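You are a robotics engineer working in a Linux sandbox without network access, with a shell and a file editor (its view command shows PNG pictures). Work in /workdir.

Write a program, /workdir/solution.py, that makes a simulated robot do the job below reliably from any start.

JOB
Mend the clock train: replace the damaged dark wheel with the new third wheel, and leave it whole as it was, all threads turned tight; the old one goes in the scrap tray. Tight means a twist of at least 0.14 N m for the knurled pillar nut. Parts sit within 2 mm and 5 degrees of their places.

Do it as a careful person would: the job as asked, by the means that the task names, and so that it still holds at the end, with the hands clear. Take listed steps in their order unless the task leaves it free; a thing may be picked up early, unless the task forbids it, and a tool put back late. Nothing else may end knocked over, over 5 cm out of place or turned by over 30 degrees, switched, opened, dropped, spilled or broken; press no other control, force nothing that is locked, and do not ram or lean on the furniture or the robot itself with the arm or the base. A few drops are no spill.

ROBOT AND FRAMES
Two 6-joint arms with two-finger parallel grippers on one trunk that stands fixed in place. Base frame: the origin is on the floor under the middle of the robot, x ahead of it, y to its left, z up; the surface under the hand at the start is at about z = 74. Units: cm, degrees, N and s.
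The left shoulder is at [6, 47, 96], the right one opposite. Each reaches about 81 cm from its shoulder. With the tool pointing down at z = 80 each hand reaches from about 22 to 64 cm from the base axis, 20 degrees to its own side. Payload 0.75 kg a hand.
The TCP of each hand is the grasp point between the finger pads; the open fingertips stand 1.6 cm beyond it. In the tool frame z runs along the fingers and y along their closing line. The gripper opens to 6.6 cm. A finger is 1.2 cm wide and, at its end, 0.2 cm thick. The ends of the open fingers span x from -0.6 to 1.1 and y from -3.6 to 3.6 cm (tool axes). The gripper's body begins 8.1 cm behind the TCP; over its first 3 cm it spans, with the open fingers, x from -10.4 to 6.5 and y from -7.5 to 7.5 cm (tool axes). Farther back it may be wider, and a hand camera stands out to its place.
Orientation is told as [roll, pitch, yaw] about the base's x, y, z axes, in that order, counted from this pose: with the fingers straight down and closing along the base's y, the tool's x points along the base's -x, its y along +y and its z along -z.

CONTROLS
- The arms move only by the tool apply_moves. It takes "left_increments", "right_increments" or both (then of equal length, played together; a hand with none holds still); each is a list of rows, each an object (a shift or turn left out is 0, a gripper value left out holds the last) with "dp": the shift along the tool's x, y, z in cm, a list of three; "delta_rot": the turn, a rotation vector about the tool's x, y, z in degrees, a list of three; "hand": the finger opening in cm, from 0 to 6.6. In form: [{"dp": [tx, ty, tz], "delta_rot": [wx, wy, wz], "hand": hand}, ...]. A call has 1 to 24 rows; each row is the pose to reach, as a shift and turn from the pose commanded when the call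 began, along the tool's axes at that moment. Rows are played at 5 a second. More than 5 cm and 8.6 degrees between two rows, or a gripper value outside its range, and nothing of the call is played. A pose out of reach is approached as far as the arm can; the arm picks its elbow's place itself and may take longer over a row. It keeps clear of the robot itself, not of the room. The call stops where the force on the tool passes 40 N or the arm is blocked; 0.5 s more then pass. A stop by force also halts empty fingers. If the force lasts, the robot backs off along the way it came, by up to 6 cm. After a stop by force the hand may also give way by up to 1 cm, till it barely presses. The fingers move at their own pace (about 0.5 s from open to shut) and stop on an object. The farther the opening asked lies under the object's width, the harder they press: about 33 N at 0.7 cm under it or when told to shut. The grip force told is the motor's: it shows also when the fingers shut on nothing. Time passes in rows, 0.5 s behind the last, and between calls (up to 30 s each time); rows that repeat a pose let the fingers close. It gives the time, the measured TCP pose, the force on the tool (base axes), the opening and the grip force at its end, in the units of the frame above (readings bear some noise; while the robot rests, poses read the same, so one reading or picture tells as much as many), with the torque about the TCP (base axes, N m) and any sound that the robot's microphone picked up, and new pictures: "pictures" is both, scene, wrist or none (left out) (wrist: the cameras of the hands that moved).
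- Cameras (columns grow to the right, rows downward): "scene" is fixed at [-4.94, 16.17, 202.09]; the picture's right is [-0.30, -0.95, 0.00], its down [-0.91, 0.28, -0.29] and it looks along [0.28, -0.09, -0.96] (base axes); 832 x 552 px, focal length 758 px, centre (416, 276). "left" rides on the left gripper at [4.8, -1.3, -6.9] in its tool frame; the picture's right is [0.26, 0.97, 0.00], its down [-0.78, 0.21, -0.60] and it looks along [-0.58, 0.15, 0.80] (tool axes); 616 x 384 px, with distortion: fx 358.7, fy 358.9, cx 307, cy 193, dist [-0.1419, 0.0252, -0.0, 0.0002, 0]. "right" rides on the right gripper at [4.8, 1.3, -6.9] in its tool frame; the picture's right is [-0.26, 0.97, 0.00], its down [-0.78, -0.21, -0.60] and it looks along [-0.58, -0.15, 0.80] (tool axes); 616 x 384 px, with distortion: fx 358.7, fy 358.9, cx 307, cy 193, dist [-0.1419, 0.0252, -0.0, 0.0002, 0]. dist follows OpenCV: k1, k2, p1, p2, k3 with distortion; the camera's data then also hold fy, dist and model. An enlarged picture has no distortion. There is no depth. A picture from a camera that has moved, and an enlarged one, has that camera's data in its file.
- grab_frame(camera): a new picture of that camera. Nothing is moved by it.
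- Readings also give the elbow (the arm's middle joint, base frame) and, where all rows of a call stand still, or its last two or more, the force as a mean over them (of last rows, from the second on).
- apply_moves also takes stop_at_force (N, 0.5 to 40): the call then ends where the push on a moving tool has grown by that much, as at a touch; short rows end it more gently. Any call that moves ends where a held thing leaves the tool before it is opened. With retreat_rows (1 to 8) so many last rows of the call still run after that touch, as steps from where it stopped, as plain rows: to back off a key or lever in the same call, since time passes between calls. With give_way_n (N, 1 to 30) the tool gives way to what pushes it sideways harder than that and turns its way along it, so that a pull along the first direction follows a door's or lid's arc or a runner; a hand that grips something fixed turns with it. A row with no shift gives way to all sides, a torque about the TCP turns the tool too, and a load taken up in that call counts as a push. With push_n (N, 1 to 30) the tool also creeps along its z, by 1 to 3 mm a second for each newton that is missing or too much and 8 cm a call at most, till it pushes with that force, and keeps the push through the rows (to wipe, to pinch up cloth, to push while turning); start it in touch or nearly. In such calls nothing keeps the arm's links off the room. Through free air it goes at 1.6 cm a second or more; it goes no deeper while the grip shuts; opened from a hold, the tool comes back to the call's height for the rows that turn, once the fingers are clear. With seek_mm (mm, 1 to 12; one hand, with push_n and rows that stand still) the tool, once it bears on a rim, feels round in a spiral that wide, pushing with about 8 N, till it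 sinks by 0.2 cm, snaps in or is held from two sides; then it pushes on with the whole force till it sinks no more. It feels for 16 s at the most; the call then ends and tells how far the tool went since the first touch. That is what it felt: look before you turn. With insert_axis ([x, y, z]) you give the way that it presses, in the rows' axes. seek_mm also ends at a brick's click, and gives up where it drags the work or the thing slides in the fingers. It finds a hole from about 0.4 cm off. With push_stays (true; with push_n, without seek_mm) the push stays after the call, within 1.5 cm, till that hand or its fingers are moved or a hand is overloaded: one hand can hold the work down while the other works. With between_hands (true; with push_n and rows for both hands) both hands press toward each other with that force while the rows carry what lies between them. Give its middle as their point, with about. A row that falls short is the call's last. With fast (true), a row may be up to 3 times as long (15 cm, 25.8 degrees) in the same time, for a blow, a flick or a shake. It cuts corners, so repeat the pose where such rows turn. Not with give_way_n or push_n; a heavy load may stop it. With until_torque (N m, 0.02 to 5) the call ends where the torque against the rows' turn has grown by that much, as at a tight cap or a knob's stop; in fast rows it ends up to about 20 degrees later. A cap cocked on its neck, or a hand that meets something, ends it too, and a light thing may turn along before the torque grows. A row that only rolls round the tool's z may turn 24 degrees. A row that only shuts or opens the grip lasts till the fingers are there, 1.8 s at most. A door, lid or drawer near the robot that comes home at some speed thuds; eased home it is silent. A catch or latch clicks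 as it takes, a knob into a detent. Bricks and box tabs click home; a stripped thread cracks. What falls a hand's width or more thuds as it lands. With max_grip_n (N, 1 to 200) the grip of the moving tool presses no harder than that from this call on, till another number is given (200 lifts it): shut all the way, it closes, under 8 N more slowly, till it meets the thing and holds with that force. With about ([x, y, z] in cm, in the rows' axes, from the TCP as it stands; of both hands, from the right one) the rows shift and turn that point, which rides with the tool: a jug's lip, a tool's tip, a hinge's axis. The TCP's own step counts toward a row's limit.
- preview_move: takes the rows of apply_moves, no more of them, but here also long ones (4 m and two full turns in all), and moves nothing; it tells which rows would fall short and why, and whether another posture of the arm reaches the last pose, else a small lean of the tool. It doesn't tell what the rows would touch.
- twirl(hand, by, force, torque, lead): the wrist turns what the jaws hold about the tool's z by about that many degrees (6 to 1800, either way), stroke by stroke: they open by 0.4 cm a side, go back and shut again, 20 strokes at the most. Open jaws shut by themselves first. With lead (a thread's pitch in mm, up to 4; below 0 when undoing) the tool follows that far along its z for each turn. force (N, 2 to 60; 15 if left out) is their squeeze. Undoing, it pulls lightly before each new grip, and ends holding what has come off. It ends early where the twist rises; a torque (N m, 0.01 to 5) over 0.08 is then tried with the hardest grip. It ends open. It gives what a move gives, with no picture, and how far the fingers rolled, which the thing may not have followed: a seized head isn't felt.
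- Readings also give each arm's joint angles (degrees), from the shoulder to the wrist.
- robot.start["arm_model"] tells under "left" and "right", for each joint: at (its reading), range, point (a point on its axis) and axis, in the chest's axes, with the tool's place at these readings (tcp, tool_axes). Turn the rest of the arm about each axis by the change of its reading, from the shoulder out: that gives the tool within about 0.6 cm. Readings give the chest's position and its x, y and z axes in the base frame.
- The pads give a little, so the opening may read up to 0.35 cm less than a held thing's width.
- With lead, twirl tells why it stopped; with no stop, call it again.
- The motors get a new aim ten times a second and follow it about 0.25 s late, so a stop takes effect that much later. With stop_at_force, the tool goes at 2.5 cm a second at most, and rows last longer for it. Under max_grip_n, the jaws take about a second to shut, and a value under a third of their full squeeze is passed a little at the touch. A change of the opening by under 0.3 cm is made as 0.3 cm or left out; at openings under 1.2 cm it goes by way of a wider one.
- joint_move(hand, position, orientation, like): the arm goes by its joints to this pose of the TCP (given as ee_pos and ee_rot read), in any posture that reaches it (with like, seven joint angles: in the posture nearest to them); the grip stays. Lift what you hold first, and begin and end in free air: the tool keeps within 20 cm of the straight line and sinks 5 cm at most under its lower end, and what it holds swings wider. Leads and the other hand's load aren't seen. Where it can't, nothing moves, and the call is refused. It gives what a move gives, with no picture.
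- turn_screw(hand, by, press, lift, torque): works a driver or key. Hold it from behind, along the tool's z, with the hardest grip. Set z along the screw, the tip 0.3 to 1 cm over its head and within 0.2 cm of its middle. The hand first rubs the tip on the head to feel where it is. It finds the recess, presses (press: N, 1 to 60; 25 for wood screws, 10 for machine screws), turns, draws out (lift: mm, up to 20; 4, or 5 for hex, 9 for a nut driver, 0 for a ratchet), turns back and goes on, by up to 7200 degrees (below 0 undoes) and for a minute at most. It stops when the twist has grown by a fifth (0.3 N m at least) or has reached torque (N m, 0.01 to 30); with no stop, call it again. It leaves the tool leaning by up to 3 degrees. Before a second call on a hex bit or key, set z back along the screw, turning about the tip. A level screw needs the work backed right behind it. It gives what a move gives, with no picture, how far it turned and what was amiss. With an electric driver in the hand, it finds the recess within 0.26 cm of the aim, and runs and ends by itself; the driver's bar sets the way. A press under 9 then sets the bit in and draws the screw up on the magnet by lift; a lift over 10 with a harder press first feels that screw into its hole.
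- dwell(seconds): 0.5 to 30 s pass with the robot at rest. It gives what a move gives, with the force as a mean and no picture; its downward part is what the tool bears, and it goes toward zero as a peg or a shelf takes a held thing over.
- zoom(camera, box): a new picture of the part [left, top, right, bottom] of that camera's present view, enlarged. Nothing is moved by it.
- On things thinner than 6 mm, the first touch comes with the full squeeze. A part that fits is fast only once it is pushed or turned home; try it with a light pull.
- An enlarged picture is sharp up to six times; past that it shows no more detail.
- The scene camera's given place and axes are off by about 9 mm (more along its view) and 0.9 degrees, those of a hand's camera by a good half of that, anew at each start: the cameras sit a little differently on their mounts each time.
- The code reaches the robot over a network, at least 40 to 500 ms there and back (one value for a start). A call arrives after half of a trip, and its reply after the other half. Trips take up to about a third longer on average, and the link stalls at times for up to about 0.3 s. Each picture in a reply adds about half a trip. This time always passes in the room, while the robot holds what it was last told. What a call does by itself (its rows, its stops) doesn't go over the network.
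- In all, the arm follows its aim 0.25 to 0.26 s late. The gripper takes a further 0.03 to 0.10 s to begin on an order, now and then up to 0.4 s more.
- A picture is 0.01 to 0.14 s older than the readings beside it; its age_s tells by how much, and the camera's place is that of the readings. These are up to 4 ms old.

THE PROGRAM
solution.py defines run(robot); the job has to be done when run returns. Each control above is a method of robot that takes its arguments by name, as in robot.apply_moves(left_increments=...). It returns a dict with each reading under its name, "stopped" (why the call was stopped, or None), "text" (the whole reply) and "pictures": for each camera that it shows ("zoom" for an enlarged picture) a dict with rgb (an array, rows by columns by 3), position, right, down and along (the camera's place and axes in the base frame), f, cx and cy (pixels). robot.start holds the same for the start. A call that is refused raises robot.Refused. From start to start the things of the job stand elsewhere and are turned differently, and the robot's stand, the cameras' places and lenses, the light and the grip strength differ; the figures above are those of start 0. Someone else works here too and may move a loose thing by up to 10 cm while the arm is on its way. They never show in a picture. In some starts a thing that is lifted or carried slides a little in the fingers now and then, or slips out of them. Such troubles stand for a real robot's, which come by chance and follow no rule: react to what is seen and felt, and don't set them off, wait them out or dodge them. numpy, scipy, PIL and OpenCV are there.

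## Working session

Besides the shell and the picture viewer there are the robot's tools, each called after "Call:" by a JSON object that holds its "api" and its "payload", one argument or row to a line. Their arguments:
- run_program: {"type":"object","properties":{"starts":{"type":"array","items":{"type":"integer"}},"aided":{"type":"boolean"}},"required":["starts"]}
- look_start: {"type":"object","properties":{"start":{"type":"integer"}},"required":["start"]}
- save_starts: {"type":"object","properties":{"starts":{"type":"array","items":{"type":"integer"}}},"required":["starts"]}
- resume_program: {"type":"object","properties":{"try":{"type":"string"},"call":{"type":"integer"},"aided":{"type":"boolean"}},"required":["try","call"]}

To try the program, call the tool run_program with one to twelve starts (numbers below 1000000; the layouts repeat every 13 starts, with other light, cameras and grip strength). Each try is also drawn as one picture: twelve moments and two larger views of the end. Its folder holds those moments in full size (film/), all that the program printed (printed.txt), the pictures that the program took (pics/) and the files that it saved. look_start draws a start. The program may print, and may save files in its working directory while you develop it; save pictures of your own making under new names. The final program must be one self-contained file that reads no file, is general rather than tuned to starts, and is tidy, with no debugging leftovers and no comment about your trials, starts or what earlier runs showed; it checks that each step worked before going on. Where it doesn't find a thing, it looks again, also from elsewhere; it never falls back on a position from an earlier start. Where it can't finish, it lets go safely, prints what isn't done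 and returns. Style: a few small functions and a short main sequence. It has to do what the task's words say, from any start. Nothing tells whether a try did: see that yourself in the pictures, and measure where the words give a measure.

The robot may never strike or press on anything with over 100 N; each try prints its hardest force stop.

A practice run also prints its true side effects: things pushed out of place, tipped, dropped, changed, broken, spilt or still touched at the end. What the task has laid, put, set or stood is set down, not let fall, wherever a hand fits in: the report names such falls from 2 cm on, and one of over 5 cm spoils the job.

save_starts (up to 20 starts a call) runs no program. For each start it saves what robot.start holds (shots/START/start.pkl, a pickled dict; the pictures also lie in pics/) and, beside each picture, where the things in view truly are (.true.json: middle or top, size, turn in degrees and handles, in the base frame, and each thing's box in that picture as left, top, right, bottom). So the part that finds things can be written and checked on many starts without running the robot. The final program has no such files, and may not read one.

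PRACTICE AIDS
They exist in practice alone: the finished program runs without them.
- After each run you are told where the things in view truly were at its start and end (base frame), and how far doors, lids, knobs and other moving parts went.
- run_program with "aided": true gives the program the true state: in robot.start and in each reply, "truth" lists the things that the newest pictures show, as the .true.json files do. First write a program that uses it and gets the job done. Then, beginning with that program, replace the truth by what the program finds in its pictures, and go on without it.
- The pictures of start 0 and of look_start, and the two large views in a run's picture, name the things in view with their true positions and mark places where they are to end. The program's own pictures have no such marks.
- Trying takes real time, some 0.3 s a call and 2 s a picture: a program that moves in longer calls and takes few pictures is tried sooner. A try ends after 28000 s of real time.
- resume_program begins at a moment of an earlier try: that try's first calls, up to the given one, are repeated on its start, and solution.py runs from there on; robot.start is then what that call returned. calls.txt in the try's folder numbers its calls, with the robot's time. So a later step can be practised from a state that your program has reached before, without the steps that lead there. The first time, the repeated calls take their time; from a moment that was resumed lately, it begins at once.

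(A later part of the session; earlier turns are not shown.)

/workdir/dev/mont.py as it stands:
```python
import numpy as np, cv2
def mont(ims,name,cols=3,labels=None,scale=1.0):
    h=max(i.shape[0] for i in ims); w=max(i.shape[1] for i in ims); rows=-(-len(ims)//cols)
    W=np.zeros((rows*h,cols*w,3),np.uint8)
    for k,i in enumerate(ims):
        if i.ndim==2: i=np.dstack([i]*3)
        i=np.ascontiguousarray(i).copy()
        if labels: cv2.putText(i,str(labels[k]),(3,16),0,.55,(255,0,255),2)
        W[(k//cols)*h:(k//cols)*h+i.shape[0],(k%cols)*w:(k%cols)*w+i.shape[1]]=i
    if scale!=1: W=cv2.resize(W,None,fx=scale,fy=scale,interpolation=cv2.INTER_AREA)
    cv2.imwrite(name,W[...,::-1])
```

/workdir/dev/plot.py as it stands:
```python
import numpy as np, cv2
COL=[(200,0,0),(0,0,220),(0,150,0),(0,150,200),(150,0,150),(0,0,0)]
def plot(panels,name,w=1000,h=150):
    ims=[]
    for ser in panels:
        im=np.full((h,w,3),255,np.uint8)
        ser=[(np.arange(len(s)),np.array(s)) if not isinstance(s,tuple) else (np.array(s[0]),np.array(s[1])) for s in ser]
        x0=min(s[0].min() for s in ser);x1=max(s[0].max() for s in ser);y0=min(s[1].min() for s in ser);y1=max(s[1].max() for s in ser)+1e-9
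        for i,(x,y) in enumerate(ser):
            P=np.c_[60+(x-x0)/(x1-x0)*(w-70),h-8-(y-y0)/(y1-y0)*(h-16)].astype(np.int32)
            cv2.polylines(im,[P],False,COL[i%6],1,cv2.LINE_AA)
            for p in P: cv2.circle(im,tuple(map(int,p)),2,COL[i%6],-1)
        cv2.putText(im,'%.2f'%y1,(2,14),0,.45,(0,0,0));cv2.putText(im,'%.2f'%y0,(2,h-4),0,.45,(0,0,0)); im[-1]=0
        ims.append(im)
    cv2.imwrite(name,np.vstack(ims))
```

```bash
cd /workdir && cat src/60_workshop.py src/70_plan.py
```

```text
# ---------------------------------------------------------------- finding things and moving about

class Workshop:
    """Both hands, the things on the table, and the ways to look and to move. One hand works at a time."""
    SEARCH_PLACES = [(x, y) for x in (32, 54) for y in (-24, 0, 24)]

    def __init__(self, robot):
        self.robot, self.busy, self.parts = robot, None, []
        self.camera_fix, self.gains = np.eye(4), np.ones(3)
        self.hands = [Hand(robot, side) for side in ('right', 'left')]
        self.movement, self.tray = Movement(), Tray()

    def survey(self):
        """Finds the movement, the tray and the free mat, and lets each hand learn where it truly is."""
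        for hand in self.hands:
            hand.jump(hand.home)
        view = self.overview()
        self.gains = view.balance()
        self.bench = Bench(view, spun(90, (*np.mean(self.SEARCH_PLACES, 0), TABLE)))
        seen = self.search(self.movement)
        self.movement.pose = spun(bearing(seen[:3, 0]), (*seen[:2, 3], TABLE))
        self.camera_fix = self.movement.pose @ inverse(seen)
        self.tray.pose = self.search(self.tray)
        self.bench = Bench(self.overview(), self.movement.pose)
        self.hands = [hand for hand in self.hands[::-1] if self.calibrate(hand)]
        if not self.hands:
            raise Failed('no hand camera shows the movement')

    def viewpoints(self, hand, target):
        """The poses from which a hand's camera sees a point from afar."""
        point = hand.mount[:3, 3] + 28 * hand.mount[:3, :3] @ unit([0, -.1, 1])
        poses = [tool_pose(target, bearing(target - hand.chain.shoulder) + yaw, lean, point)
                 for lean in (-8, 4, 16) for yaw in (-15, 15, -40, 40)]
        relief = self.relief()
        return [pose for pose in poses if relief.allows(hand, pose, hand.gap, 5, 25)]

    def calibrate(self, hand):
        """Looks at the movement, if need be from several places; tells whether it was made out."""
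        for pose in self.viewpoints(hand, carry(self.movement.pose, UP * 4))[:4]:
            self.travel(hand, pose)
            view = hand.picture()
            hand.gains = hand.gains * view.balance()
            if hand.find_mount(view) and hand.sight(view, self.movement.bulk):
                self.check_direction(view)
                return True
        return False

    def check_direction(self, view):
        """Turns the movement's frame round if the bridge's jewels lie the other way."""
        rings = np.vstack([circle(.3, NUT_SEAT, x) for x in ARBORS.values()])
        self.movement.pose = max((self.movement.pose @ spun(half) for half in (0, 180)),
                                 key=lambda pose: view.share(carry(pose, rings), 'no brass'))

    def loose_parts(self):
        return [part for part in self.parts if not part.fitted and all(hand.part is not part for hand in self.hands)]

    def others(self, thing=None):
        """The shapes of all that stands on the table, but for one thing and what the hands hold."""
        self.movement.fitted = {part.key for part in self.parts if part.fitted} if self.parts else self.movement.fitted
        things = [self.movement, self.tray] + self.loose_parts()
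        shapes = [each.bulk for each in things if each is not thing and each.pose is not None]
        if thing in self.parts and thing.fitted:
            shapes[0] = movement_shape(self.movement.fitted - {thing.key}).moved(self.movement.pose)
        return shapes

    def relief(self, thing=None, spare=0):
        return Relief(self.bench, self.others(thing), spare)

    def scene_view(self, reply):
        view = View(next(iter(reply['pictures'].values())), self.gains)
        view.pose = self.camera_fix @ view.pose
        return view

    def overview(self):
        self.park()
        return self.scene_view(self.robot.grab_frame(camera='scene'))

    def close_up(self, overview, place, radius=14):
        self.park()
        size = np.array(overview.valid.shape[::-1])
        half = np.minimum(size / size[1] * radius * overview.f / np.linalg.norm(place - overview.pose[:3, 3]), size / 2)
        middle = np.clip(overview.project(place), half, size - half)
        return self.scene_view(self.robot.zoom(camera='scene', box=np.r_[middle - half, middle + half].astype(int).tolist()))

    def masked(self, view, thing):
        """A view less the things that could be taken for the given one."""
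        solids = [solid for shape in self.others(thing) for solid in shape.solids if solid[0] not in ('wood', 'red')]
        return view.without(Shape(solids)) if solids else view

    def spot(self, view, thing, place, reach):
        """The pose of a thing that a view shows within reach of a place, or None."""
        spread = [1, 1, 1.2, 1, 1, 6] if thing is self.movement else [.8, .8, .6, *thing.wobble]
        fit = locate(self.masked(view, thing), thing.shape, thing.guesses(place), reach, spread)
        if fit.support < .5 or fit.count < thing.least_edges:
            return None
        sight_line = thing.middle(fit.pose) - view.pose[:3, 3]
        return fit.pose if thing is self.movement else self.grounded(thing, fit.pose, sight_line)

    def grounded(self, thing, pose, way):
        """The pose slid along a line till the thing rests on the table or in the tray."""
        ground = TABLE + self.tray.floor * (thing is not self.tray and self.tray.holds(thing.middle(pose)))
        return shifted(pose, way * (ground - carry(pose, thing.feet)[:, 2].min()) / way[2])

    def outlooks(self):
        """The scene camera's view, then the hands' from place to place; each with its places and a closer look."""
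        overview = self.overview()
        yield overview, self.SEARCH_PLACES, lambda place: self.close_up(overview, place)
        for place in self.SEARCH_PLACES:
            options = [(hand, pose) for hand in self.hands for pose in self.viewpoints(hand, np.r_[place, TABLE])[:1]]
            if options:
                hand, pose = min(options, key=lambda option: abs(option[0].chain.shoulder[1] - place[1]))
                self.travel(hand, pose)
                view = hand.unhidden(hand.picture())
                yield view, [place], lambda _: view

    def search(self, thing):
        """Looks for a thing all over the table, and gives its pose."""
        for view, places, closer in self.outlooks():
            guesses, tried = [pose for place in places for pose in thing.guesses(place)], []
            for pose in candidates(self.masked(view, thing), thing.shape, guesses, 13):
                place = thing.middle(pose)
                if len(tried) < len(places) + 1 and all(np.linalg.norm(place - other) > 3 for other in tried):
                    tried.append(place)
                    found = self.spot(closer(place), thing, place, 3)
                    if found is not None:
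                        return found
        raise Failed(f'the {thing.name} is nowhere to be seen')

    def review(self, things):
        """Finds things anew, in case they were moved. One that does not show keeps its last place."""
        view = self.overview()
        for thing in things:
            place = thing.middle(thing.pose)
            seen = self.spot(self.close_up(view, place), thing, place, 4)
            with contextlib.suppress(Failed):
                thing.pose = self.search(thing) if seen is None else seen

    def look(self, hand):
        """A picture of a hand's camera; the hand's place is corrected by what it shows of the movement."""
        view = hand.picture()
        hand.sight(view, self.others()[0])
        return view

    def raised(self, hand, pose, height):
        """The pose lifted till fingers and load are at a height, and drawn in as far as the arm's length demands."""
        pose = shifted(pose, UP * max(0, height - carry(pose, hand.lowest_points()).min(0)[2]))
        for _ in range(12):
            joints = hand.joints_for(pose)
            if joints is not None and joints[2] > 14:
                break
            pose = shifted(pose, .6 * unit((hand.chain.shoulder - pose[:3, 3]) * [1, 1, 0]))
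        return pose

    def lift(self, hand, by):
        hand.line(self.raised(hand, shifted(hand.pose, UP * by), TABLE), speed=1.5)

    def travel(self, hand, goal, gap=None):
        """Takes a hand to a pose: up, over whatever lies between, and down."""
        if self.busy is not hand:
            self.park()
        self.busy, relief = hand, self.relief()
        for height in (86, 91, 97, 103):
            first, second = (self.raised(hand, pose, height) for pose in (hand.pose, goal))
            up, top = hand.straight(hand.pose, first, hand.joints), hand.joints_for(second)
            down = None if top is None else hand.straight(second, goal, top)
            if up and down and relief.passable(hand, up[-1], top):
                return hand.follow(up + [top] + down, gap=gap)
        raise Failed(f'the {hand.side} hand finds no free way')

    def come_over(self, hand, part, goal, gap=None):
        """Takes a hand over a part's place. Leaning over a stud, its camera sees little, so it first looks from farther back."""
        back = shifted(goal, goal[:3, 2] * [-18, -18, 0] + UP)
        on_stud = isinstance(part, Nut) and (part.fitted or hand.part is part)
        if on_stud and angle(goal[:3, 2], -UP) > 10 and self.relief().allows(hand, back, hand.gap):
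            self.travel(hand, back, gap)
            self.look(hand)
        self.travel(hand, goal, gap)

    def park(self):
        """Takes the hand that is at work out of the way."""
        if self.busy:
            self.travel(self.busy, self.busy.home)
            self.busy = None


# ---------------------------------------------------------------- planning
# A hold is (its effort, hand, lean, height): one way to have a part in the fingers, whatever the spin.

HOVER, SPARES = 4., (1.25, .5, 0)


def effort(hand, poses):
    """How awkward a tool pose, or each of several, is for an arm; infinite out of its reach."""
    slack = hand.chain.slack(poses)
    twist = wrap(bearing(poses[..., :3, 1].T) - 90 - bearing((poses[..., :3, 3] - hand.chain.shoulder).T))
    lean, roll = np.degrees([np.arccos(-poses[..., 2, 2].clip(-1, 1)), np.arcsin(np.abs(poses[..., 2, 1]).clip(0, 1))])
    return np.where(slack > .5, lean / 40 + (twist / 110) ** 2 + roll / 15 + np.maximum(0, 4 - slack) / 3, np.inf)


def sweep(relief, hand, nut, lean):
    """The first and the last spin of the widest stroke that a hand can give a nut on its stud."""
    outward = bearing(carry(inverse(nut.seat), hand.chain.shoulder)) + 180
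    runs = [[outward]]
    for spin in outward + np.arange(-160, 161, 10):
        if relief.workable(hand, nut.seat @ nut.grasp(spin, lean), nut, 2.2):
            runs[-1].append(spin)
        else:
            runs.append([spin + 10])
    widest = max(runs, key=len)
    return widest[min(1, len(widest) - 1)], widest[-1]


def seat_poses(relief, hand, part, hold):
    """The tool poses that put a held part on its seat, each with its effort, the easiest first."""
    poses = np.array([part.seat @ spun(spin) @ inverse(hold) for spin in part.seat_spins])
    efforts = effort(hand, poses) + part.blindness(poses)
    for index in np.argsort(efforts):
        if efforts[index] < np.inf and relief.workable(hand, poses[index], part, part.lift):
            yield efforts[index], poses[index]


def fitting_holds(shop, part):
    """The holds in which a part can be taken from its seat or put on it."""
    holds, relief = [], shop.relief(part)
    for hand in shop.hands:
        for rank, lean in enumerate(part.leans):
            if isinstance(part, Nut):
                first, last = sweep(relief, hand, part, lean)
                midway = effort(hand, part.seat @ part.grasp((first + last) / 2, lean))
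                efforts = [600 / (last - first) + lean / 25 + midway] if last - first > 55 else []
            else:
                efforts = [next(seat_poses(relief, hand, part, inverse(part.grasp(spin, lean))), [np.inf])[0] + rank / 2
                           for spin in part.spins[:2]]
            holds += [(min(efforts), hand, lean, None)] if min(efforts, default=np.inf) < np.inf else []
    if not holds:
        raise Failed(f'the seat of the {part.name} is out of reach')
    return sorted(holds, key=lambda hold: hold[0])


def all_holds(shop, part):
    ways = [(lean, None) for lean in part.leans] + list(part.other_holds)
    return [(0, hand, *way) for hand in shop.hands for way in ways]


def grasps(relief, part, pose, holds, spins):
    """Each hold and grasp with which a part can be taken from a pose, the easiest first."""
    options = [(hold, part.grasp(spin, *hold[2:])) for hold in holds for spin in spins]
    efforts = [hold[0] + effort(hold[1], pose @ grasp) for hold, grasp in options]
    for index in np.argsort(efforts):
        hold, grasp = options[index]
        if efforts[index] < np.inf and relief.workable(hold[1], pose @ grasp, part, part.lift if pose is part.seat else HOVER):
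            yield hold, grasp


def lying_poses(shop, relief, part, in_tray):
    """All poses in which a part could be laid in the tray, or on free mat; and the drawbacks of each."""
    bench, poses, drawbacks = shop.bench, [], []
    free = np.insert(bench.places[::6, ::6][relief.room[::6, ::6] > 1], 2, TABLE, axis=1)
    places = carry(shop.tray.pose, [UP * shop.tray.floor]) if in_tray else free
    for azimuth in bearing(shop.movement.pose[:3, 0]) + np.arange(0, 360, 15):
        room = bench.read(relief.room, places[:, None] + carry(spun(azimuth), part.footprint)).min(1) + in_tray
        poses += [spun(azimuth, place) @ part.rests[0] for place in places[room > .6]]
        drawbacks += list((1 / room.clip(.6, 4) + np.linalg.norm(places - part.seat[:3, 3], axis=1) / 20)[room > .6])
    return np.reshape(poses, (-1, 4, 4)), np.array(drawbacks)


def resting_pose(shop, hand, part, grasp, holds, spare):
    """Where a hand best lays a part: on the mat, for one of the holds to take it again; without any, in the tray."""
    relief = shop.relief(part, spare)
    lying, drawbacks = lying_poses(shop, relief, part, not holds)
    takers = [(extra, other, lying @ part.grasp(half, *way)) for extra, other, *way in holds for half in (0, 180)]
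    later = np.array([extra + effort(other, poses) for extra, other, poses in takers] or [0 * drawbacks])
    poses = np.concatenate([lying @ spun(half - yaw_of(grasp)) for half in (0, 180)])
    poses[:, 2, 3] += np.clip(TABLE - carry(poses @ grasp, finger_points(part.opening)[:60])[..., 2].min(1), 0, 1)
    efforts = effort(hand, poses @ grasp) + np.tile(drawbacks + later.min(0), 2)
    order = np.argsort(efforts)[:np.isfinite(efforts).sum()]
    for batch in np.array_split(order, len(order) // 200 + 1):
        batch = batch[relief.clears(poses[batch] @ grasp, part.opening)]
        places = batch % max(len(lying), 1)
        clear = [relief.clears(taken[places], part.opening) & (cost[places] < later.min(0)[places] + 1.5)
                 for (_, _, taken), cost in zip(takers, later)]
        for index in batch[np.any(clear, 0)][:20] if holds else batch:
            if relief.workable(hand, poses[index] @ grasp, part, HOVER) and (
                    not holds or any(grasps(relief, part, lying[index % len(lying)], holds, (0, 180)))):
                return poses[index]
    return None


def first_move(shop, part, holds, next_holds):
    """A hand and grasp, of the holds, with which a part can be taken and then laid for the next holds."""
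    for spare in SPARES:
        useless = []
        for hold, grasp in grasps(shop.relief(part, 0 if part.fitted else min(spare, .5)), part, part.pose, holds, part.spins):
            if hold not in useless and resting_pose(shop, hold[1], part, grasp, next_holds, spare) is not None:
                return hold[1], grasp
            useless.append(hold)
    raise Failed(f'the {part.name} cannot be taken from where it is')


def last_move(shop, hand, holds):
    """The pose in which a hand is to lay its part, and the grasp; at a pinch it is laid askew, or for any hold."""
    part, grasp = hand.part, inverse(hand.hold)
    options = [(grasp, holds, spare) for spare in SPARES]
    options += [(grasp @ swung(np.eye(4), FINGERTIP, (0, tilt, 0)), holds, 0) for tilt in (5, -5, 10, -10)]
    for grasp, takers, spare in options + [(grasp, all_holds(shop, part), 0)]:
        pose = resting_pose(shop, hand, part, grasp, takers, spare)
        if pose is not None:
            return pose, grasp
    raise Failed(f'there is no place to lay the {part.name}')
```

```bash
cd /workdir && cat src/20_vision.py src/30_shapes.py
```

```text
# ---------------------------------------------------------------- pictures and outline fitting

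class View:
    """A picture without distortion, its camera's pose, and a mask of the pixels that count."""

    def __init__(self, picture, gains=1):
        self.rgb = (picture['rgb'] * gains).astype(np.float32)
        self.valid = np.ones(self.rgb.shape[:2], np.uint8)
        self.f = float(picture['f'])
        self.centre = np.array([picture['cx'], picture['cy']]) - .5
        axes = np.c_[picture['right'], picture['down'], picture['along']]
        self.pose = frame(Rotation.from_matrix(axes).as_matrix(), picture['position'])
        self.contrasts = {}
        if 'dist' in picture:
            self.straighten(picture)

    def straighten(self, picture):
        lens = np.array([[self.f, 0, self.centre[0]], [0, picture['fy'], self.centre[1]], [0, 0, 1]])
        margin = np.array([40, 24])
        self.centre = self.centre + margin
        plain = np.array([[self.f, 0, self.centre[0]], [0, self.f, self.centre[1]], [0, 0, 1]])
        size = tuple(int(n) for n in self.rgb.shape[1::-1] + 2 * margin)
        maps = cv2.initUndistortRectifyMap(lens, np.array(picture['dist'], float), None, plain, size, cv2.CV_32FC1)
        self.rgb = cv2.remap(self.rgb, *maps, cv2.INTER_CUBIC, borderMode=cv2.BORDER_REPLICATE).clip(0, 255)
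        self.valid = cv2.remap(self.valid, *maps, cv2.INTER_NEAREST)

    def balance(self):
        """Gives the cutting mat, the greenest thing on the table, its usual tint; tells the colour gains for that."""
        pixels = self.project(lattice((22, -30, TABLE), (62, 30, TABLE), .7))
        colours = sample(cv2.blur(self.rgb, (3, 3)), pixels)[sample(self.valid, pixels) > 0] + 1
        warmth = colours[:, 0] / colours[:, 1] + (colours[:, 1] < 35)
        mat = np.median(colours[warmth < 1.13 * np.percentile(warmth, 5)], 0)
        gains = np.clip(np.array([.79, 1, .86]) * mat[1] / mat, .75, 1.25)
        self.rgb *= gains
        return gains

    def pixels(self, points):
        """Where points given in the camera's frame appear."""
        return points[..., :2] / np.maximum(points[..., 2:], .5) * self.f + self.centre

    def ray(self, pixel):
        return self.pose[:3, :3] @ np.r_[(np.asarray(pixel) - self.centre) / self.f, 1]

    def project(self, points):
        """Where points of the room appear."""
        return self.pixels(carry(inverse(self.pose), points))

    def without(self, *shapes):
        """The same view, less what shapes in the room cover."""
        view = copy.copy(self)
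        view.valid, view.contrasts = self.valid.copy(), {}
        for _, corners in (solid for shape in shapes for solid in shape.solids):
            if carry(inverse(self.pose), corners)[:, 2].max() > 1:
                paint(view.valid, self.project(corners), 2, 0)
        return view

    def share(self, points, material):
        """How much the visible ones of some points in the room look like a material, on average."""
        pixels = self.project(points)
        seen = sample(self.valid, pixels)
        return np.sum(likeness(sample(self.rgb, pixels), material) * seen) / max(seen.sum(), 1)

    def colour(self, points):
        """The usual colour at some points in the room, as a material."""
        return ' '.join(f'{value:.0f}' for value in np.median(sample(self.rgb, self.project(points)), 0))

    def contrast(self, material, step):
        """For eight directions, how far the material ends at each pixel of the picture thinned by step."""
        if (material, step) not in self.contrasts:
            like = cv2.blur(likeness(self.rgb, material).astype(np.float32), (step, step))[::step, ::step]
            both = np.dstack([like, self.valid[::step, ::step]])
            sides = np.array([cv2.warpAffine(both, np.c_[np.eye(2), 1.3 * heading(45 * k)[:2]], like.shape[::-1])
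                              for k in range(8)])
            inner, outer = sides, np.roll(sides, 4, 0)
            self.contrasts[material, step] = (inner[..., 0] - outer[..., 0]) * inner[..., 1] * outer[..., 1]
        return self.contrasts[material, step]


def sample(image, pixels):
    """The image's values at an array of pixel places; 0 outside it."""
    flat = pixels.reshape(-1, 2).astype(np.float32)
    grid = np.resize(flat, (len(flat) // 1000 + 1, 1000, 2))
    values = cv2.remap(image, grid, None, cv2.INTER_LINEAR)
    return values.reshape(-1, *image.shape[2:])[:len(flat)].reshape(pixels.shape[:-1] + image.shape[2:])


def likeness(rgb, material):
    """How much each colour looks like the material, from 0 to 1. A material may also be a colour's three numbers."""
    if material.startswith('no '):
        return 1 - likeness(rgb, material[3:])
    if material[0].isdigit():
        return ramp(np.linalg.norm(np.log((rgb + 20) / (np.array(material.split(), float) + 20)), axis=-1), .5, .12)
    red, green, blue = np.moveaxis(np.log(rgb + 4), -1, 0)
    warm, yellow, light = red - green - .03, green - blue - .04, rgb.max(-1)
    tint = np.hypot(warm, yellow)
    if material == 'mat':
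        return ramp(warm, -.06, -.16)
    if material == 'wood':
        return ramp(warm, -.1, .05)
    if material == 'red':
        return ramp(warm, .45, .65) * ramp(yellow, .45, .3)
    if material == 'brass':
        glare = ramp(light, 195, 225) * ramp(warm, .17, .1) * ramp(yellow, .13, .22)
        return np.maximum(ramp(yellow, .36, .55) * ramp(light, 35, 60), glare)
    if material == 'dark':
        return ramp(warm, -.02, .08) * ramp(warm, .65, .45) * ramp(light, 150, 110)
    if material == 'paper':
        return ramp(tint, .3, .16) * ramp(light, 120, 150)
    if material == 'steel':
        return ramp(tint, .3, .16) * ramp(warm, -.17, -.09) * ramp(light, 55, 95)
    if material == 'arbor':
        return ramp(warm, -.19, -.09) * ramp(warm, .6, .4) * ramp(yellow, .26, .14) * ramp(light, 40, 60)
    return ramp(tint, .22, .12) * ramp(light, 125, 85)


class Shape:
    """Convex solids, each a material and its corners. A solid hides those before it in the list.

    One with the material None only hides.
    """

    def __init__(self, solids):
        self.solids = solids
        self.points = np.vstack([corners for _, corners in solids])
        self.ends = np.cumsum([0] + [len(corners) for _, corners in solids])

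    def __add__(self, other):
        return Shape(self.solids + other.solids)

    def moved(self, pose):
        return Shape([(material, carry(pose, corners)) for material, corners in self.solids])


def paint(mask, pixels, margin, value):
    hull = cv2.convexHull(pixels.clip(-5000, 5000).round().astype(np.int32))
    cv2.fillConvexPoly(mask, hull, value)
    if margin:
        cv2.polylines(mask, [hull], True, value, 2 * margin)


class Outline:
    """Probes along the visible outline of a shape whose corners appear at the given pixels."""

    def __init__(self, valid, shape, pixels, spacing=4):
        free = valid.copy()
        rows, self.materials = [np.zeros((0, 4))], [material for material, _ in shape.solids]
        for index in reversed(range(len(shape.solids))):
            own = pixels[shape.ends[index]:shape.ends[index + 1]]
            if self.materials[index]:
                rows.append(self.probes(own, shape.ends[index], index, free, spacing))
            paint(free, own, int(spacing > 3) * 2, 0)
        rows = np.vstack(rows)
        self.first, self.second, self.solid = rows[:, :3].astype(int).T
        self.share = rows[:, 3:]
        along = pixels[self.second] - pixels[self.first]
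        self.along = along / np.linalg.norm(along, axis=1, keepdims=True)
        self.normal = self.along[:, ::-1] * [1, -1]

    @staticmethod
    def probes(own, offset, index, free, spacing):
        first = cv2.convexHull(own.astype(np.float32), returnPoints=False)[:, 0]
        second = np.roll(first, -1)
        run = np.r_[0, np.cumsum(np.linalg.norm(own[second] - own[first], axis=1))]
        steps = np.linspace(0, run[-1], int(np.clip(run[-1] / spacing, 16, 1500)), endpoint=False)
        side = np.searchsorted(run, steps, 'right').clip(1, len(first)) - 1
        share = (steps - run[side]) / np.maximum(np.diff(run)[side], 1e-9)
        at = own[first[side]] + share[:, None] * (own[second[side]] - own[first[side]])
        rows = np.c_[first[side] + offset, second[side] + offset, np.full(len(side), index), share]
        return rows[sample(free, at) > 0]

    def at(self, pixels):
        return pixels[self.first] * (1 - self.share) + pixels[self.second] * self.share

    def likeness(self, colours):
        """For colours in rows, one row a probe: their likeness to that probe's material."""
        result = np.zeros(colours.shape[:-1])
        for index in np.unique(self.solid):
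            result[self.solid == index] = likeness(colours[self.solid == index], self.materials[index])
        return result


def find_edges(view, outline, pixels, reach):
    """For each probe, the best edge within reach along its normal, and how sure it is.

    Colours are averaged along the edge in favour of the material, so that a row of teeth reads as its tips.
    """
    at = outline.at(pixels)
    steps = np.arange(-reach - 3, reach + 4)
    line = at[:, None] + steps[:, None] * outline.normal[:, None]
    strip = sample(view.rgb, line[:, :, None] + np.arange(-4.5, 5, 1.5)[:, None] * outline.along[:, None, None])
    weights = (outline.likeness(strip) ** 2 + .03) * [.2, .3, .6, 1, .6, .3, .2]
    colours = np.sum(strip * weights[..., None], 2) / weights.sum(2)[..., None]
    like = outline.likeness(colours)
    slope = np.linalg.norm(colours[:, 2:] - colours[:, :-2], axis=2) / (colours[:, 1:-1].max(2) + 60)
    inner, outer = np.maximum(like[:, :-6], like[:, 1:-5]), np.minimum(like[:, 6:], like[:, 5:-1])
    peak = (slope[:, 2:-2] >= slope[:, 1:-3]) & (slope[:, 2:-2] >= slope[:, 3:-1])
    score = np.minimum(slope[:, 2:-2], .4) * peak * (inner - outer).clip(0) * sample(view.valid, line[:, 6:])
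    best = np.argmax(score * (1 - .5 * (steps[3:-3] / reach) ** 2), 1)
    row = np.arange(len(at))
    before, here, after = (slope[row, best + k] for k in (1, 2, 3))
    fine = ((before - after) / np.minimum(2 * (before + after - 2 * here), -1e-6)).clip(-.5, .5)
    return at + (best - reach + fine)[:, None] * outline.normal, ramp(score[row, best], .01, .08)


class Fit:
    """Fits parameters to outlines. Each term is (view, shape, its corners in the camera's frame by parameters).

    spread is how far each parameter may lie from 0. After the fit, support is the share of the outline
    that lies on edges, count their number and doubt the parameters' covariance.
    """

    def __init__(self, terms, spread, start=None, reaches=(10, 6, 3, 3)):
        self.terms, self.spread = terms, np.asarray(spread, float)
        self.x = np.zeros(len(spread)) if start is None else np.array(start, float)
        for reach in reaches:
            self.matches = [self.match(term, reach) for term in terms]
            self.solve(max(.7, reach / 5))
        sure = np.concatenate([sure for _, _, sure in self.matches])
        self.count = float(np.sum(sure * (np.abs(self.misses(self.x)) < 1.5)))
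        self.support = self.count / max(len(sure), 1)
        self.merit = self.count * self.support

    def match(self, term, reach):
        view, shape, corners = term
        pixels = view.pixels(corners(self.x))
        outline = Outline(cv2.erode(view.valid, np.ones((5, 5), np.uint8), borderValue=0), shape, pixels)
        return (outline, *find_edges(view, outline, pixels, reach))

    def misses(self, x):
        return np.concatenate([np.sum((outline.at(view.pixels(corners(x))) - edges) * outline.normal, 1)
                               for (view, _, corners), (outline, edges, _) in zip(self.terms, self.matches)])

    def solve(self, tolerance):
        sure = np.concatenate([sure for _, _, sure in self.matches])
        prior, misses = np.diag(self.spread ** -2), self.misses(self.x)
        slopes = np.array([(self.misses(self.x + step) - misses) / 1e-4 for step in np.eye(len(self.x)) * 1e-4]).T
        for _ in range(6):
            weighted = slopes.T * (.15 * sure / (1 + (misses / tolerance) ** 2) / tolerance ** 2)
            self.doubt = np.linalg.inv(weighted @ slopes + prior)
            self.x = self.x - self.doubt @ (weighted @ misses + prior @ self.x)
            misses = self.misses(self.x)


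def best_slide(view, shape, pixels, reach, step):
    """The slide across the picture that lays a shape's outline best on its materials' borders, and its score."""
    outline = Outline(np.ones_like(view.valid), shape, pixels, spacing=2 * step)
    span = int(reach / step)
    score = np.zeros((2 * span + 1, 2 * span + 1), np.float32)
    ways = np.round(bearing(outline.normal.T) / 45).astype(int) % 8
    for (x, y), way, solid in zip((outline.at(pixels) / step).round().astype(int) - span, ways, outline.solid):
        patch = view.contrast(outline.materials[solid], step)[way, max(y, 0):y + 2 * span + 1, max(x, 0):x + 2 * span + 1]
        score[max(-y, 0):, max(-x, 0):][:len(patch), :patch.shape[1]] += patch
    score = cv2.GaussianBlur(score, (3, 3), .7) / (len(ways) + 10)
    return (np.array(np.unravel_index(score.argmax(), score.shape)[::-1]) - span) * step, score.max()


def slide_along_table(view, shape_from, pose, reach):
    """Slides a thing by up to reach cm to where the view shows it best: its score, and its pose there.

    shape_from gives the thing's shape as seen from a point in its own frame.
    """
    shape = shape_from(carry(inverse(pose), view.pose[:3, 3])).moved(pose)
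    middle = shape.points.mean(0)
    scale = view.f / max(carry(inverse(view.pose), middle)[2], 5)
    slide, score = best_slide(view, shape, view.project(shape.points), reach * scale, int(.17 * scale + .5) or 1)
    ray = view.ray(view.project(middle) + slide)
    return score, shifted(pose, view.pose[:3, 3] + ray * (middle[2] - view.pose[2, 3]) / ray[2] - middle)


def refine(view, shape_from, pose, pivot, spread, reaches=(8, 5, 3, 3)):
    """Fits a thing's pose, which may change by spread along and about the axes of the pose pivot."""
    shape = shape_from(carry(inverse(pose), view.pose[:3, 3]))
    before, after = inverse(view.pose) @ pivot, inverse(pivot) @ pose
    points = carry(after, shape.points)
    fit = Fit([(view, shape, lambda x: carry(before @ nudged(np.eye(4), x), points))], spread, reaches=reaches)
    fit.pose = pivot @ nudged(np.eye(4), fit.x) @ after
    return fit


def between_pads(view, shape_from, pose, tool, tilts):
    """The pose of a held thing, which may have slid and tilted between the pads, or None."""
    pads = tool @ frame(position=FINGERTIP - UP * .4)
    fits = [refine(view, shape_from, swung(pose, pads[:3, 3], pads[:3, 1] * tilt), pads, [.3, .05, .3, 1.2, 8, 1.2],
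                   (14, 9, 5, 3, 3)) for tilt in tilts]
    fit = max(fits, key=lambda each: each.merit)
    return fit.pose if fit.support > .4 and fit.merit > 15 else None


def candidates(view, shape_from, guesses, reach):
    """The guessed poses, each slid to its best place, the likeliest first."""
    slid = [slide_along_table(view, shape_from, pose, reach) for pose in guesses]
    return [pose for _, pose in sorted(slid, key=lambda each: -each[0])]


def locate(view, shape_from, guesses, reach, spread):
    """The best fit of a thing that lies within reach of one of the guessed poses; the first has the usual tilt."""
    middle, usual = shape_from(UP * 50).points.mean(0), angle(guesses[0][:3, 2], UP)
    fits = [refine(view, shape_from, pose, frame(position=carry(pose, middle)), spread, (12, 8, 5, 3, 3))
            for pose in candidates(view, shape_from, guesses, reach)[:max(4, len(guesses) // 15)]]
    return max(fits, key=lambda fit: fit.merit * (1 if abs(angle(fit.pose[:3, 2], UP) - usual) < 10 else .75))


# ---------------------------------------------------------------- what the things look like
# The movement's frame: x along the train from the barrel to the escape wheel, z up from the table top.
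# A loose part's frame has its origin in the middle of its underside (a wheel's: at its lower pivot's end).

TABLE = 74.0
PLATE_TOP, WHEEL_SEAT, BRIDGE_SEAT, NUT_SEAT, STUD_TOP = 2.2, 1.6, 7.6, 8.0, 8.95
PILLARS = (-8.7, 8.7)
ARBORS = {'barrel': -4.2, 'centre': -.476, 'third': 2.747, 'escape': 5.58}
DISCS = {'barrel': (3.1, .7, 2.5), 'centre': (2.6, 2.8, 3.05), 'third': (2.2, 3.5, 3.75), 'escape': (1.65, 4.2, 4.45)}
TEETH, OPENINGS = .24, {'third': 1.93, 'escape': 1.3}
CORNERS = [(a, b) for a in (-1, 1) for b in (-1, 1)]
FINGERTIP = np.array([.25, 0, 1.6])


def circle(radius, z, x=0., y=0., sides=24):
    around = np.linspace(0, 2 * np.pi, sides, endpoint=False)
    return np.c_[x + radius * np.cos(around), y + radius * np.sin(around), np.full(sides, z)]


def cylinder(radius, low, high, x=0., y=0., sides=24):
    return np.vstack([circle(radius, z, x, y, sides) for z in (low, high)])


def slab(half_x, half_y, rounding, low, high):
    return np.vstack([cylinder(rounding, low, high, a * (half_x - rounding), b * (half_y - rounding))
                      for a, b in CORNERS])


def lattice(low, high, spacing=1.3):
    """Points that fill a box."""
    axes = [np.linspace(a, b, int(np.ceil((b - a) / spacing)) + 1) for a, b in zip(low, high)]
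    return np.stack(np.meshgrid(*axes), -1).reshape(-1, 3)


GRIPPER_BODY = np.vstack([lattice((-3.5, -7.5, -12), (3.5, 7.5, -8), 2), lattice((-10.4, -2.6, -14), (-4, 2.6, -9.7), 2),
                          lattice((3.5, -2.8, -8.5), (6.5, 2.8, -6)), lattice((-4, -4, -24), (6, 4, -14), 4)])


@functools.cache
def finger_points(gap):
    """Points on both fingers, in the tool's frame."""
    points = []
    for z in np.r_[1.6:-2:-.4, -2:-8:-1]:
        low, high, thick = (np.interp(z, [-4.5, -1.4, 1.6], values)
                            for values in ([-2.3, -1.07, -.25], [2.2, 1.42, .75], [3, 1.33, .15]))
        points += [(x, side * (gap / 2 + y), z) for x in np.linspace(low, high, 5)
                   for y in (0, thick / 2, thick) for side in (-1, 1)]
    return np.array(points)


def fingers_shape(gap):
    """The last 3 cm of both fingers, in the tool's frame; what lies behind only hides."""
    solids = []
    for side in (-1, 1):
        tip = [(x, y, 1.6) for x in (-.25, .75) for y in (0, .15)]
        rear = [(-1.07, .17, -1.4), (1.3, .17, -1.4), (-1.07, 1.33, -1.4), (1.42, 1.33, -1.4)]
        root = [(x, y, z) for x in (-1.3, 1.6) for y in (0, 1.7) for z in (-1.1, -2.5)]
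        root += [(x, y, -4.5) for x in (-2.3, 2.2) for y in (0, 3)]
        for material, corners in (('black', tip + rear), (None, root)):
            solids.append((material, (np.array(corners) + [0, gap / 2, 0]) * [1, side, 1]))
    return Shape(solids)


def jewels_shape(eye=None):
    return Shape([('steel', circle(.38, .4, x)) for x in ARBORS.values()])


def bridge_shape(eye=None):
    return Shape([('brass', slab(9.7, 1, .99, 0, .4))]) + jewels_shape()


def nut_shape(eye=None):
    """Only its top counts, since its side mirrors what is around."""
    top = np.vstack([circle(1.02, 1.4, sides=48), circle(1.05, 1.2, sides=48)])
    return Shape([(None, cylinder(.65, 0, .3)), ('steel', top), ('no steel', circle(.325, 1.4))])


def wheel_shape(name, material, eye):
    """A wheel as seen from a point: the nearer solids come last."""
    radius, low, high = DISCS[name]
    lower = [('arbor', cylinder(.15, 0, .6)), ('arbor', cylinder(.3, .6, low - .9)),
             ('arbor', cylinder(.47, low - .9, low - .2))]
    upper = [(None, cylinder(.5, high, high + .25)), ('arbor', cylinder(.3, high + .25, 6)),
             ('arbor', cylinder(.15, 6, 6.4))]
    disc, toward = [(material, cylinder(radius + TEETH, low, high, sides=48))], unit(eye - UP * low)
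    if abs(toward[2]) > .35:
        opening = circle(OPENINGS[name], low, sides=48)
        opening[opening[:, :2] @ toward[:2] * toward[2] > 0, 2] = high
        disc.append(('no ' + material, opening))
    return Shape(lower + disc + upper if toward[2] > 0 else upper[::-1] + disc + lower[::-1])


def movement_shape(fitted):
    """The movement with those of 'third', 'escape', 'bridge' and the nuts (named by their x) that are fitted."""
    solids = [('wood', slab(11.2, 5.48, .15, 0, 1))]
    solids += [('steel', circle(.36, 1.15, a * 10.4, b * 4.7)) for a, b in CORNERS]
    solids += [('brass', slab(10, 4.2, 1, 1.8, PLATE_TOP))]
    solids += [('steel', circle(.36, PLATE_TOP, a * 8.6, b * 3)) for a, b in CORNERS]
    wheels = [name for name in ARBORS if name in fitted | {'barrel', 'centre'}]
    solids += [('no brass', circle(.17, PLATE_TOP, ARBORS[name])) for name in ARBORS if name not in wheels]
    for name in wheels:
        radius, low, high = DISCS[name]
        solids += [(None, cylinder(radius + TEETH, WHEEL_SEAT + low, WHEEL_SEAT + high, ARBORS[name])),
                   (None, cylinder(.35, PLATE_TOP, 8.2, ARBORS[name]))]
    solids += [(None, cylinder(.7, PLATE_TOP, BRIDGE_SEAT, x)) for x in PILLARS]
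    if 'bridge' in fitted:
        solids += bridge_shape().moved(frame(position=UP * BRIDGE_SEAT)).solids
    for x in PILLARS:
        stud = np.vstack([cylinder(.3, NUT_SEAT, STUD_TOP - .1, x), circle(.22, STUD_TOP, x)])
        solids += [(None, cylinder(1.15, NUT_SEAT, 9.4, x)) if x in fitted else ('steel', stud)]
    return Shape(solids)
```

```bash
cd /workdir && cat dev/t_common.py dev/t11.py dev/sum.py dev/env.py
```

```text
import pickle, time
np.set_printoptions(precision=2, suppress=True, linewidth=200)
class Count:
    def __init__(s, robot, n=0): s.__dict__.update(r=robot, n=n, start=robot.start, Refused=robot.Refused, last=robot.start, truth={})
    def __getattr__(s, k):
        f = getattr(s.r, k)
        def g(**kw):
            s.n += 1; r = f(**kw)
            if 'time' in r: s.last = r
            if 'pictures' in r and r['pictures']: s.truth = r.get('truth', [])
            x = [l for l in r['text'].split('\n') if not l.startswith(('left', 'right', 'chest', 'time'))]
            if 'first touch: ' in r['text']: s.went = eval(r['text'].split('first touch: ')[1].split(']')[0] + ']')
            if x and k not in ('grab_frame', 'zoom'): print('   >>', ' | '.join(x).replace('; the commanded pose is now the measured one', '')[:200])
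            return r
        return g
class Pk(pickle.Pickler):
    def persistent_id(s, o):
        if isinstance(o, Count): return 'robot'
        if isinstance(o, (Fit, View)): return 'none'
        if isinstance(o, type) and o.__name__ in globals() and globals()[o.__name__] is o and o.__module__ == Hand.__module__: return 'cls:' + o.__name__
def checkpoint(robot, name, obj):
    with open(name + '.ck', 'wb') as f: Pk(f).dump((robot.n, obj))
    print('CHECKPOINT', name, 'call', robot.n, 't', robot.last['time'])
def restore(robot, path):
    class U(pickle.Unpickler):
        def persistent_load(s, i): return robot if i == 'robot' else None if i == 'none' else globals()[i[4:]]
    robot.n, obj = U(open('/workdir/runs/' + path + '.ck', 'rb')).load()
    for o in [obj] + obj.hands: o.__dict__.setdefault('gains', np.ones(3))
    return obj
KEEP = [0]
def keep(tag, view, **k):
    KEEP[0] += 1
    pickle.dump(dict(tag=tag, rgb=view.rgb.astype(np.uint8), valid=view.valid, f=view.f, centre=view.centre, vpose=view.pose, **k), open('k%03d_%s.pkl' % (KEEP[0], tag), 'wb'))
    return KEEP[0]
def tr(robot, *names): return [(*t['centre'], t['yaw'], t['tilt']) for t in robot.truth if any(n in t['name'] for n in names) and 'centre' in t]
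def trp(h, part):
    T = tr(h.robot, *short(part)); c = part.middle(h.pose @ h.hold); W = h.robot.W if 'W' in h.robot.__dict__ else None
    if not T or W is None: return ''
    t = min(T, key=lambda t: np.linalg.norm(carry(W, t[:3]) - c)); return 'err(tool) %s tilt %s' % (h.pose[:3, :3].T @ (carry(W, t[:3]) - c), t[4])
def short(p): return {'new': ['third'], 'damaged': ['damaged'], 'escape': ['escape'], 'train': ['bridge']}.get(p.name.split()[0], ['nut'])
def wrapm(owner, name):
    def deco(w):
        f = getattr(owner, name) if not isinstance(owner, dict) else owner[name]
        def g(*a, **k): return w(f, *a, **k)
        if isinstance(owner, dict): owner[name] = g
        else: setattr(owner, name, g)
    return deco
FITS = []
@wrapm(Fit, '__init__')
def _(f, s, *a, **k): f(s, *a, **k); FITS.append(s); del FITS[:-8]
@wrapm(Hand, 'sight')
def _(f, h, view, shape):
    FITS.clear(); before = h.pose; ok = f(h, view, shape); fit = max(FITS, key=lambda e: e.merit)
    n = keep('look', view, side=h.side, pose=h.pose, mount=h.mount, gap=h.gap, hold=h.hold, part=h.part and h.part.name, solids=shape.solids, truth=h.robot.truth)
    print('  sight k%d' % n, h.side[0], 't', h.robot.last['time'], ok, difference(h.pose, before), 'sup %.2f n %d' % (fit.support, fit.count), 'sd', np.sqrt(np.diag(fit.doubt))[:3]); return ok
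@wrapm(Hand, 'find_mount')
def _(f, h, views):
    FITS.clear(); before = h.mount; ok = f(h, views); print('  mount', h.side, ok, difference(h.mount, before), 'sup %.2f' % max(e.support for e in FITS)); return ok
@wrapm(Hand, 'gauge')
def _(f, h, view, *a):
    FITS.clear(); before = h.hold; ok = f(h, view, *a); fit = max(FITS, key=lambda e: e.merit) if FITS else None; P = h.pose @ h.hold
    print('  gauge', ok, difference(h.hold, before), 'at', h.hold[:3, 3], 'sup %.2f n %d' % (fit.support, fit.count) if fit else '', 'tilt %.1f' % angle(P[:3, 2], UP), trp(h, h.part)); return ok
@wrapm(Workshop, 'spot')
def _(f, w, view, thing, place, *a):
    FITS.clear(); t = time.process_time(); pose = f(w, view, thing, place, *a); fit = max(FITS, key=lambda e: e.merit)
    n = keep('spot', view, name=thing.name, place=place, fitpose=fit.pose, others=[s.solids for s in w.others(thing)], truth=w.robot.truth)
    print('  spot k%d' % n, thing.name, pose is not None, thing.middle(fit.pose), 'az %.0f tilt %.0f' % (bearing(fit.pose[:3, 2 if 'wheel' in thing.name else 0]), angle(fit.pose[:3, 2], UP)), 'sup %.2f n %d cpu %.1f' % (fit.support, fit.count, time.process_time() - t)); return pose
def state(h, tag, G=None, P=FINGERTIP):
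    print(tag, 't', h.robot.last['time'], carry(h.pose, P) - (0 if G is None else carry(G, P)), 'gap', h.gap, h.squeeze, 'F', h.force, 'T', h.torque)
@wrapm(globals(), 'peck')
def _(f, w, h, seat):
    r = f(w, h, seat); v = h.picture(); n = keep('peck', v, side=h.side, pose=h.pose, mount=h.mount, gap=h.gap, hold=h.hold, part=h.part.name, seat=seat, truth=h.robot.truth)
    print(' PECK k%d' % n, 'aim', carry(inverse(h.part.seat), seat[:3, 3]), 'is', carry(inverse(h.part.seat), (h.pose @ h.hold)[:3, 3]), 'rise %.2f' % r, trp(h, h.part)); return r
@wrapm(Hand, 'settle')
def _(f, h, goal, point=FINGERTIP, *a, **k):
    t = h.robot.last['time']; r = f(h, goal, point, *a, **k); print('  settle', r, carry(h.pose, point) - carry(goal, point), difference(h.pose, goal)[3:], 'dt %.1f' % (h.robot.last['time'] - t)); return r
@wrapm(Wrench, 'stroke')
def _(f, s, *a, **k):
    h = s.hand; b = s.height() - s.rise; off = carry(inverse(s.pose(s.spin, s.rise)) @ h.pose, FINGERTIP) - FINGERTIP
    try: return f(s, *a, **k)
    finally: print('   stroke t', h.robot.last['time'], 'turns %.2f rise %.2f before %.2f after %.2f' % (s.turns, s.rise, b, s.height() - s.rise), off[:2], 'F', h.force, 'Tz', h.torque[2], h.gap, h.squeeze, getattr(h, 'felt', ''))
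@wrapm(Wrench, 'comes_off')
def _(f, s):
    b = s.height(); log = []; line = s.hand.line
    def spy(*a, **k): line(*a, **k); log.append('%.2f/%.0fN' % (s.height() - b, s.hand.force[2]))
    s.hand.line = spy
    try: r = f(s)
    finally: del s.hand.line
    print('   pull', r, log); return r
@wrapm(Wrench, 'tighten')
def _(f, s, twist):
    near = lambda: (s.hand.picture(), min(tr(s.hand.robot, 'nut') or [(0, 0)], key=lambda t: np.linalg.norm(t[:2] - s.nut.seat[:2, 3])))[1]
    b = near(); r = f(s, twist); print('   tighten', r, '%.2f' % twist, 'T', s.hand.torque, 'axial %.2f' % (s.hand.torque @ -s.hand.pose[:3, 2]), b, near()); return r
@wrapm(globals(), 'persist')
def _(f, w, step, part):
    print('==', step.__name__, part.name, 't', w.robot.last['time'], time.strftime('%H:%M')); f(w, step, part); checkpoint(w.robot, '%s%d' % (step.__name__, w.parts.index(part)), w)
@wrapm(globals(), 'fetch')
def _(f, w, part):
    h = w.busy if w.busy and w.busy.part is part else f(w, part); checkpoint(w.robot, 'held%d' % w.parts.index(part), w); return h
main = run
def go_on(robot, path, steps):
    w = restore(robot, path)
    for step, i in steps: persist(w, step, w.parts[i])
    w.park()
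FITS_ALL = [(fit, i) for i in (5, 3, 2, 1, 0)]
@wrapm(Hand, 'feel')
def _(f, h, point, place):
    b = h.pose; m = (place - carry(b, point)) @ b[:3, 1]; f(h, point, place); h.felt = '%.2f>%.2f' % (m, (place - carry(h.pose, point)) @ b[:3, 1])
@wrapm(Hand, 'play')
def _(f, h, aims, *a, **k):
    if 'seek_mm' not in k: return f(h, aims, *a, **k)
    out = unit((h.part.seat[:3, 3] - h.chain.shoulder) * [1, 1, 0]); B = np.array([out, np.cross(UP, out), UP])
    where = lambda: B @ (h.pose @ h.hold - h.part.seat)[:3, 3]
    print(' SEEK from', where(), 'F', h.force, 'lag', (h.aim - h.joints)[:3]); t = h.robot.last['time']; h.robot.went = None
    r = f(h, aims, *a, **k); h.robot.grab_frame(camera=h.side)
    print('   touch', where() - B @ h.robot.went if h.robot.went else None, 'end', where(), 'dt %.1f' % (h.robot.last['time'] - t), 'stopped', not r, 'F', h.force, trp(h, h.part)); return r
@wrapm(Hand, 'stay')
def _(f, h):
    p, t = h.pose, h.robot.last['time']; f(h); print('   stay', difference(h.pose, p)[:3], 'dt %.1f' % (h.robot.last['time'] - t), 'F', h.force)

def logged(test):
    def run(robot):
        import traceback, sys
        with open('log.txt', 'w', buffering=1) as f, contextlib.redirect_stdout(f):
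            try: test(Count(robot))
            except Exception: traceback.print_exc(file=f); print('CRASH')
        print(*[l[:150] for l in open('log.txt') if l.startswith(('CRASH', 'Stopped', 'Trying', 'LOST'))])
    return run
@wrapm(globals(), 'list_parts')
def _(f, w):
    b = [t for t in w.robot.start.get('truth', []) if t['name'] == 'train bridge']
    if b: w.robot.W = w.movement.pose @ inverse(spun(b[0]['yaw'], (*b[0]['centre'][:2], 74)))
    return f(w)
@wrapm(globals(), 'resting_pose')
def _(f, w, h, part, grasp, holds, spare):
    t = time.process_time(); p = f(w, h, part, grasp, holds, spare)
    print('  rest', h.side[0], 'spare', spare, None if p is None else part.middle(p), '' if p is None else 'tool tilt %.0f slack %.1f' % (angle((p @ grasp)[:3, 2], -UP), h.chain.slack(p @ grasp)), 'cpu %.1f' % (time.process_time() - t)); return p
run = logged(main)
"""Short summary of a batch: python3 dev/sum.py RUN"""
import sys,glob,re
for d in sorted(glob.glob(f'/workdir/runs/{int(sys.argv[1]):03d}_start*')):
    out=[]; L=open(d+'/log.txt').read().split('\n')
    for l in L:
        if l.startswith('== '): w=l.split(); out.append(f'\n  [{w[1][:4]} {w[2]} {float(w[-2]):.0f} {w[-1]}]' if w[2]=='first' and 'take' in w[1] or w[2]=='new' else f'[{w[1][:4]} {w[2]} {float(w[-2]):.0f}]')
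        elif 'PECK' in l: out.append('p'+re.search(r'rise (\S+)',l)[1])
        elif l.startswith('   touch'): out.append('seek'+re.sub(r'\s+',' ',l.split('end ')[1].split(' stopped')[0]))
        elif 'gauge False' in l: out.append('g!')
        elif 'sight' in l and 'False' in l: out.append('s!')
        elif 'spot' in l and 'False' in l: out.append('o!')
        elif 'tighten' in l: out.append('T' if 'True' in l else 'T!')
        elif l.startswith('   pull'): out.append('off' if 'True' in l else 'held')
        elif 'heard' in l: out.append('<'+l.split('heard: ')[1].split('|')[0].strip()+'>')
        elif l.startswith(('Trying','Stopped','CRASH')): out.append('**'+l[:110]+'**')
    print(d.split('/')[-1],*out)
import sys,pickle,json,glob,time
sys.path.insert(0,'/workdir/dev')
import build
exec(compile(build.src,'sol','exec'))
from mont import mont
from plot import plot
np.set_printoptions(precision=2,suppress=True,linewidth=200)
def draw(fit,k=0,z=1,crop=0):
    view,shape,corners=fit.terms[k]; o,e,s=fit.matches[k]
    im=cv2.resize(view.rgb.astype(np.uint8),None,fx=z,fy=z,interpolation=cv2.INTER_CUBIC); at=o.at(view.pixels(corners(fit.x)))
    m=np.abs(np.sum((at-e)*o.normal,1))
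    for p,ss,mm in zip(at,s,m):
        cv2.circle(im,tuple(np.round(((p+.5)*z-.5)*8).astype(int).tolist()),10,(0,255,0) if ss>.5 and mm<1.5 else (255,0,0) if ss>.5 else (0,80,255),-1,cv2.LINE_AA,3)
    if crop and len(at): im=cv2.getRectSubPix(im,(crop,crop),tuple(((at.min(0)+at.max(0))/2*z).tolist()))
    return im
def wire(view,shape,z=1,im=None):
    if im is None: im=cv2.resize(view.rgb.astype(np.uint8),None,fx=z,fy=z,interpolation=cv2.INTER_CUBIC)
    for m,c in shape.solids:
        h=cv2.convexHull((((view.project(c)+.5)*z-.5).clip(-5000,5000)*8).astype(np.int32)); cv2.polylines(im,[h],True,(0,255,255),1,cv2.LINE_AA,3)
    return im
def rpose(r,h): return frame(Rotation.from_euler('xyz',r[h+'_ee_rot'],degrees=True).as_matrix()@TOOL_DOWN,r[h+'_ee_pos'])
def kview(k,fingers=True):
    v=View.__new__(View); v.rgb=k['rgb'].astype(np.float32); v.valid=k['valid']; v.f=k['f']; v.centre=k['centre']; v.contrasts={}
    v.pose=k['pose']@k['mount'] if 'mount' in k else k['vpose']
    return v.without(fingers_shape(k['gap']).moved(k['pose'])) if fingers and 'mount' in k else v
def shot(s):
    st=pickle.load(open(f'/workdir/shots/{s}/start.pkl','rb')); T=json.load(open(f'/workdir/shots/{s}/pics/000_scene.true.json'))['things']
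    b=[t for t in T if t['name']=='train bridge'][0]; return st,T,spun(b['yaw'],b['centre'][:2]+[74])
def K(run,n): return pickle.load(open(glob.glob(f'/workdir/runs/{run}/k{n:03d}_*.pkl')[0],'rb'))
def kv(k):
    v=View.__new__(View); v.rgb=k['rgb'].astype(np.float32); v.valid=k['valid']; v.f=k['f']; v.centre=k['centre']; v.contrasts={}; v.pose=k['vpose']; return v
def savepng(ims,name,cols=2,size=None):
    size=size or ims[0].shape[1::-1]; ims=[cv2.resize(np.asarray(i).astype(np.uint8),size,interpolation=cv2.INTER_AREA) for i in ims]
    while len(ims)%cols: ims.append(np.zeros_like(ims[0]))
    cv2.imwrite('/tmp/'+name+'.png',np.vstack([np.hstack(ims[i:i+cols]) for i in range(0,len(ims),cols)])[...,::-1])
def loadck(path):
    class U(pickle.Unpickler):
        def persistent_load(s, i): return None if i in('robot','none') else globals()[i[4:]]
    return U(open('/workdir/runs/' + path + '.ck', 'rb')).load()[1]
```

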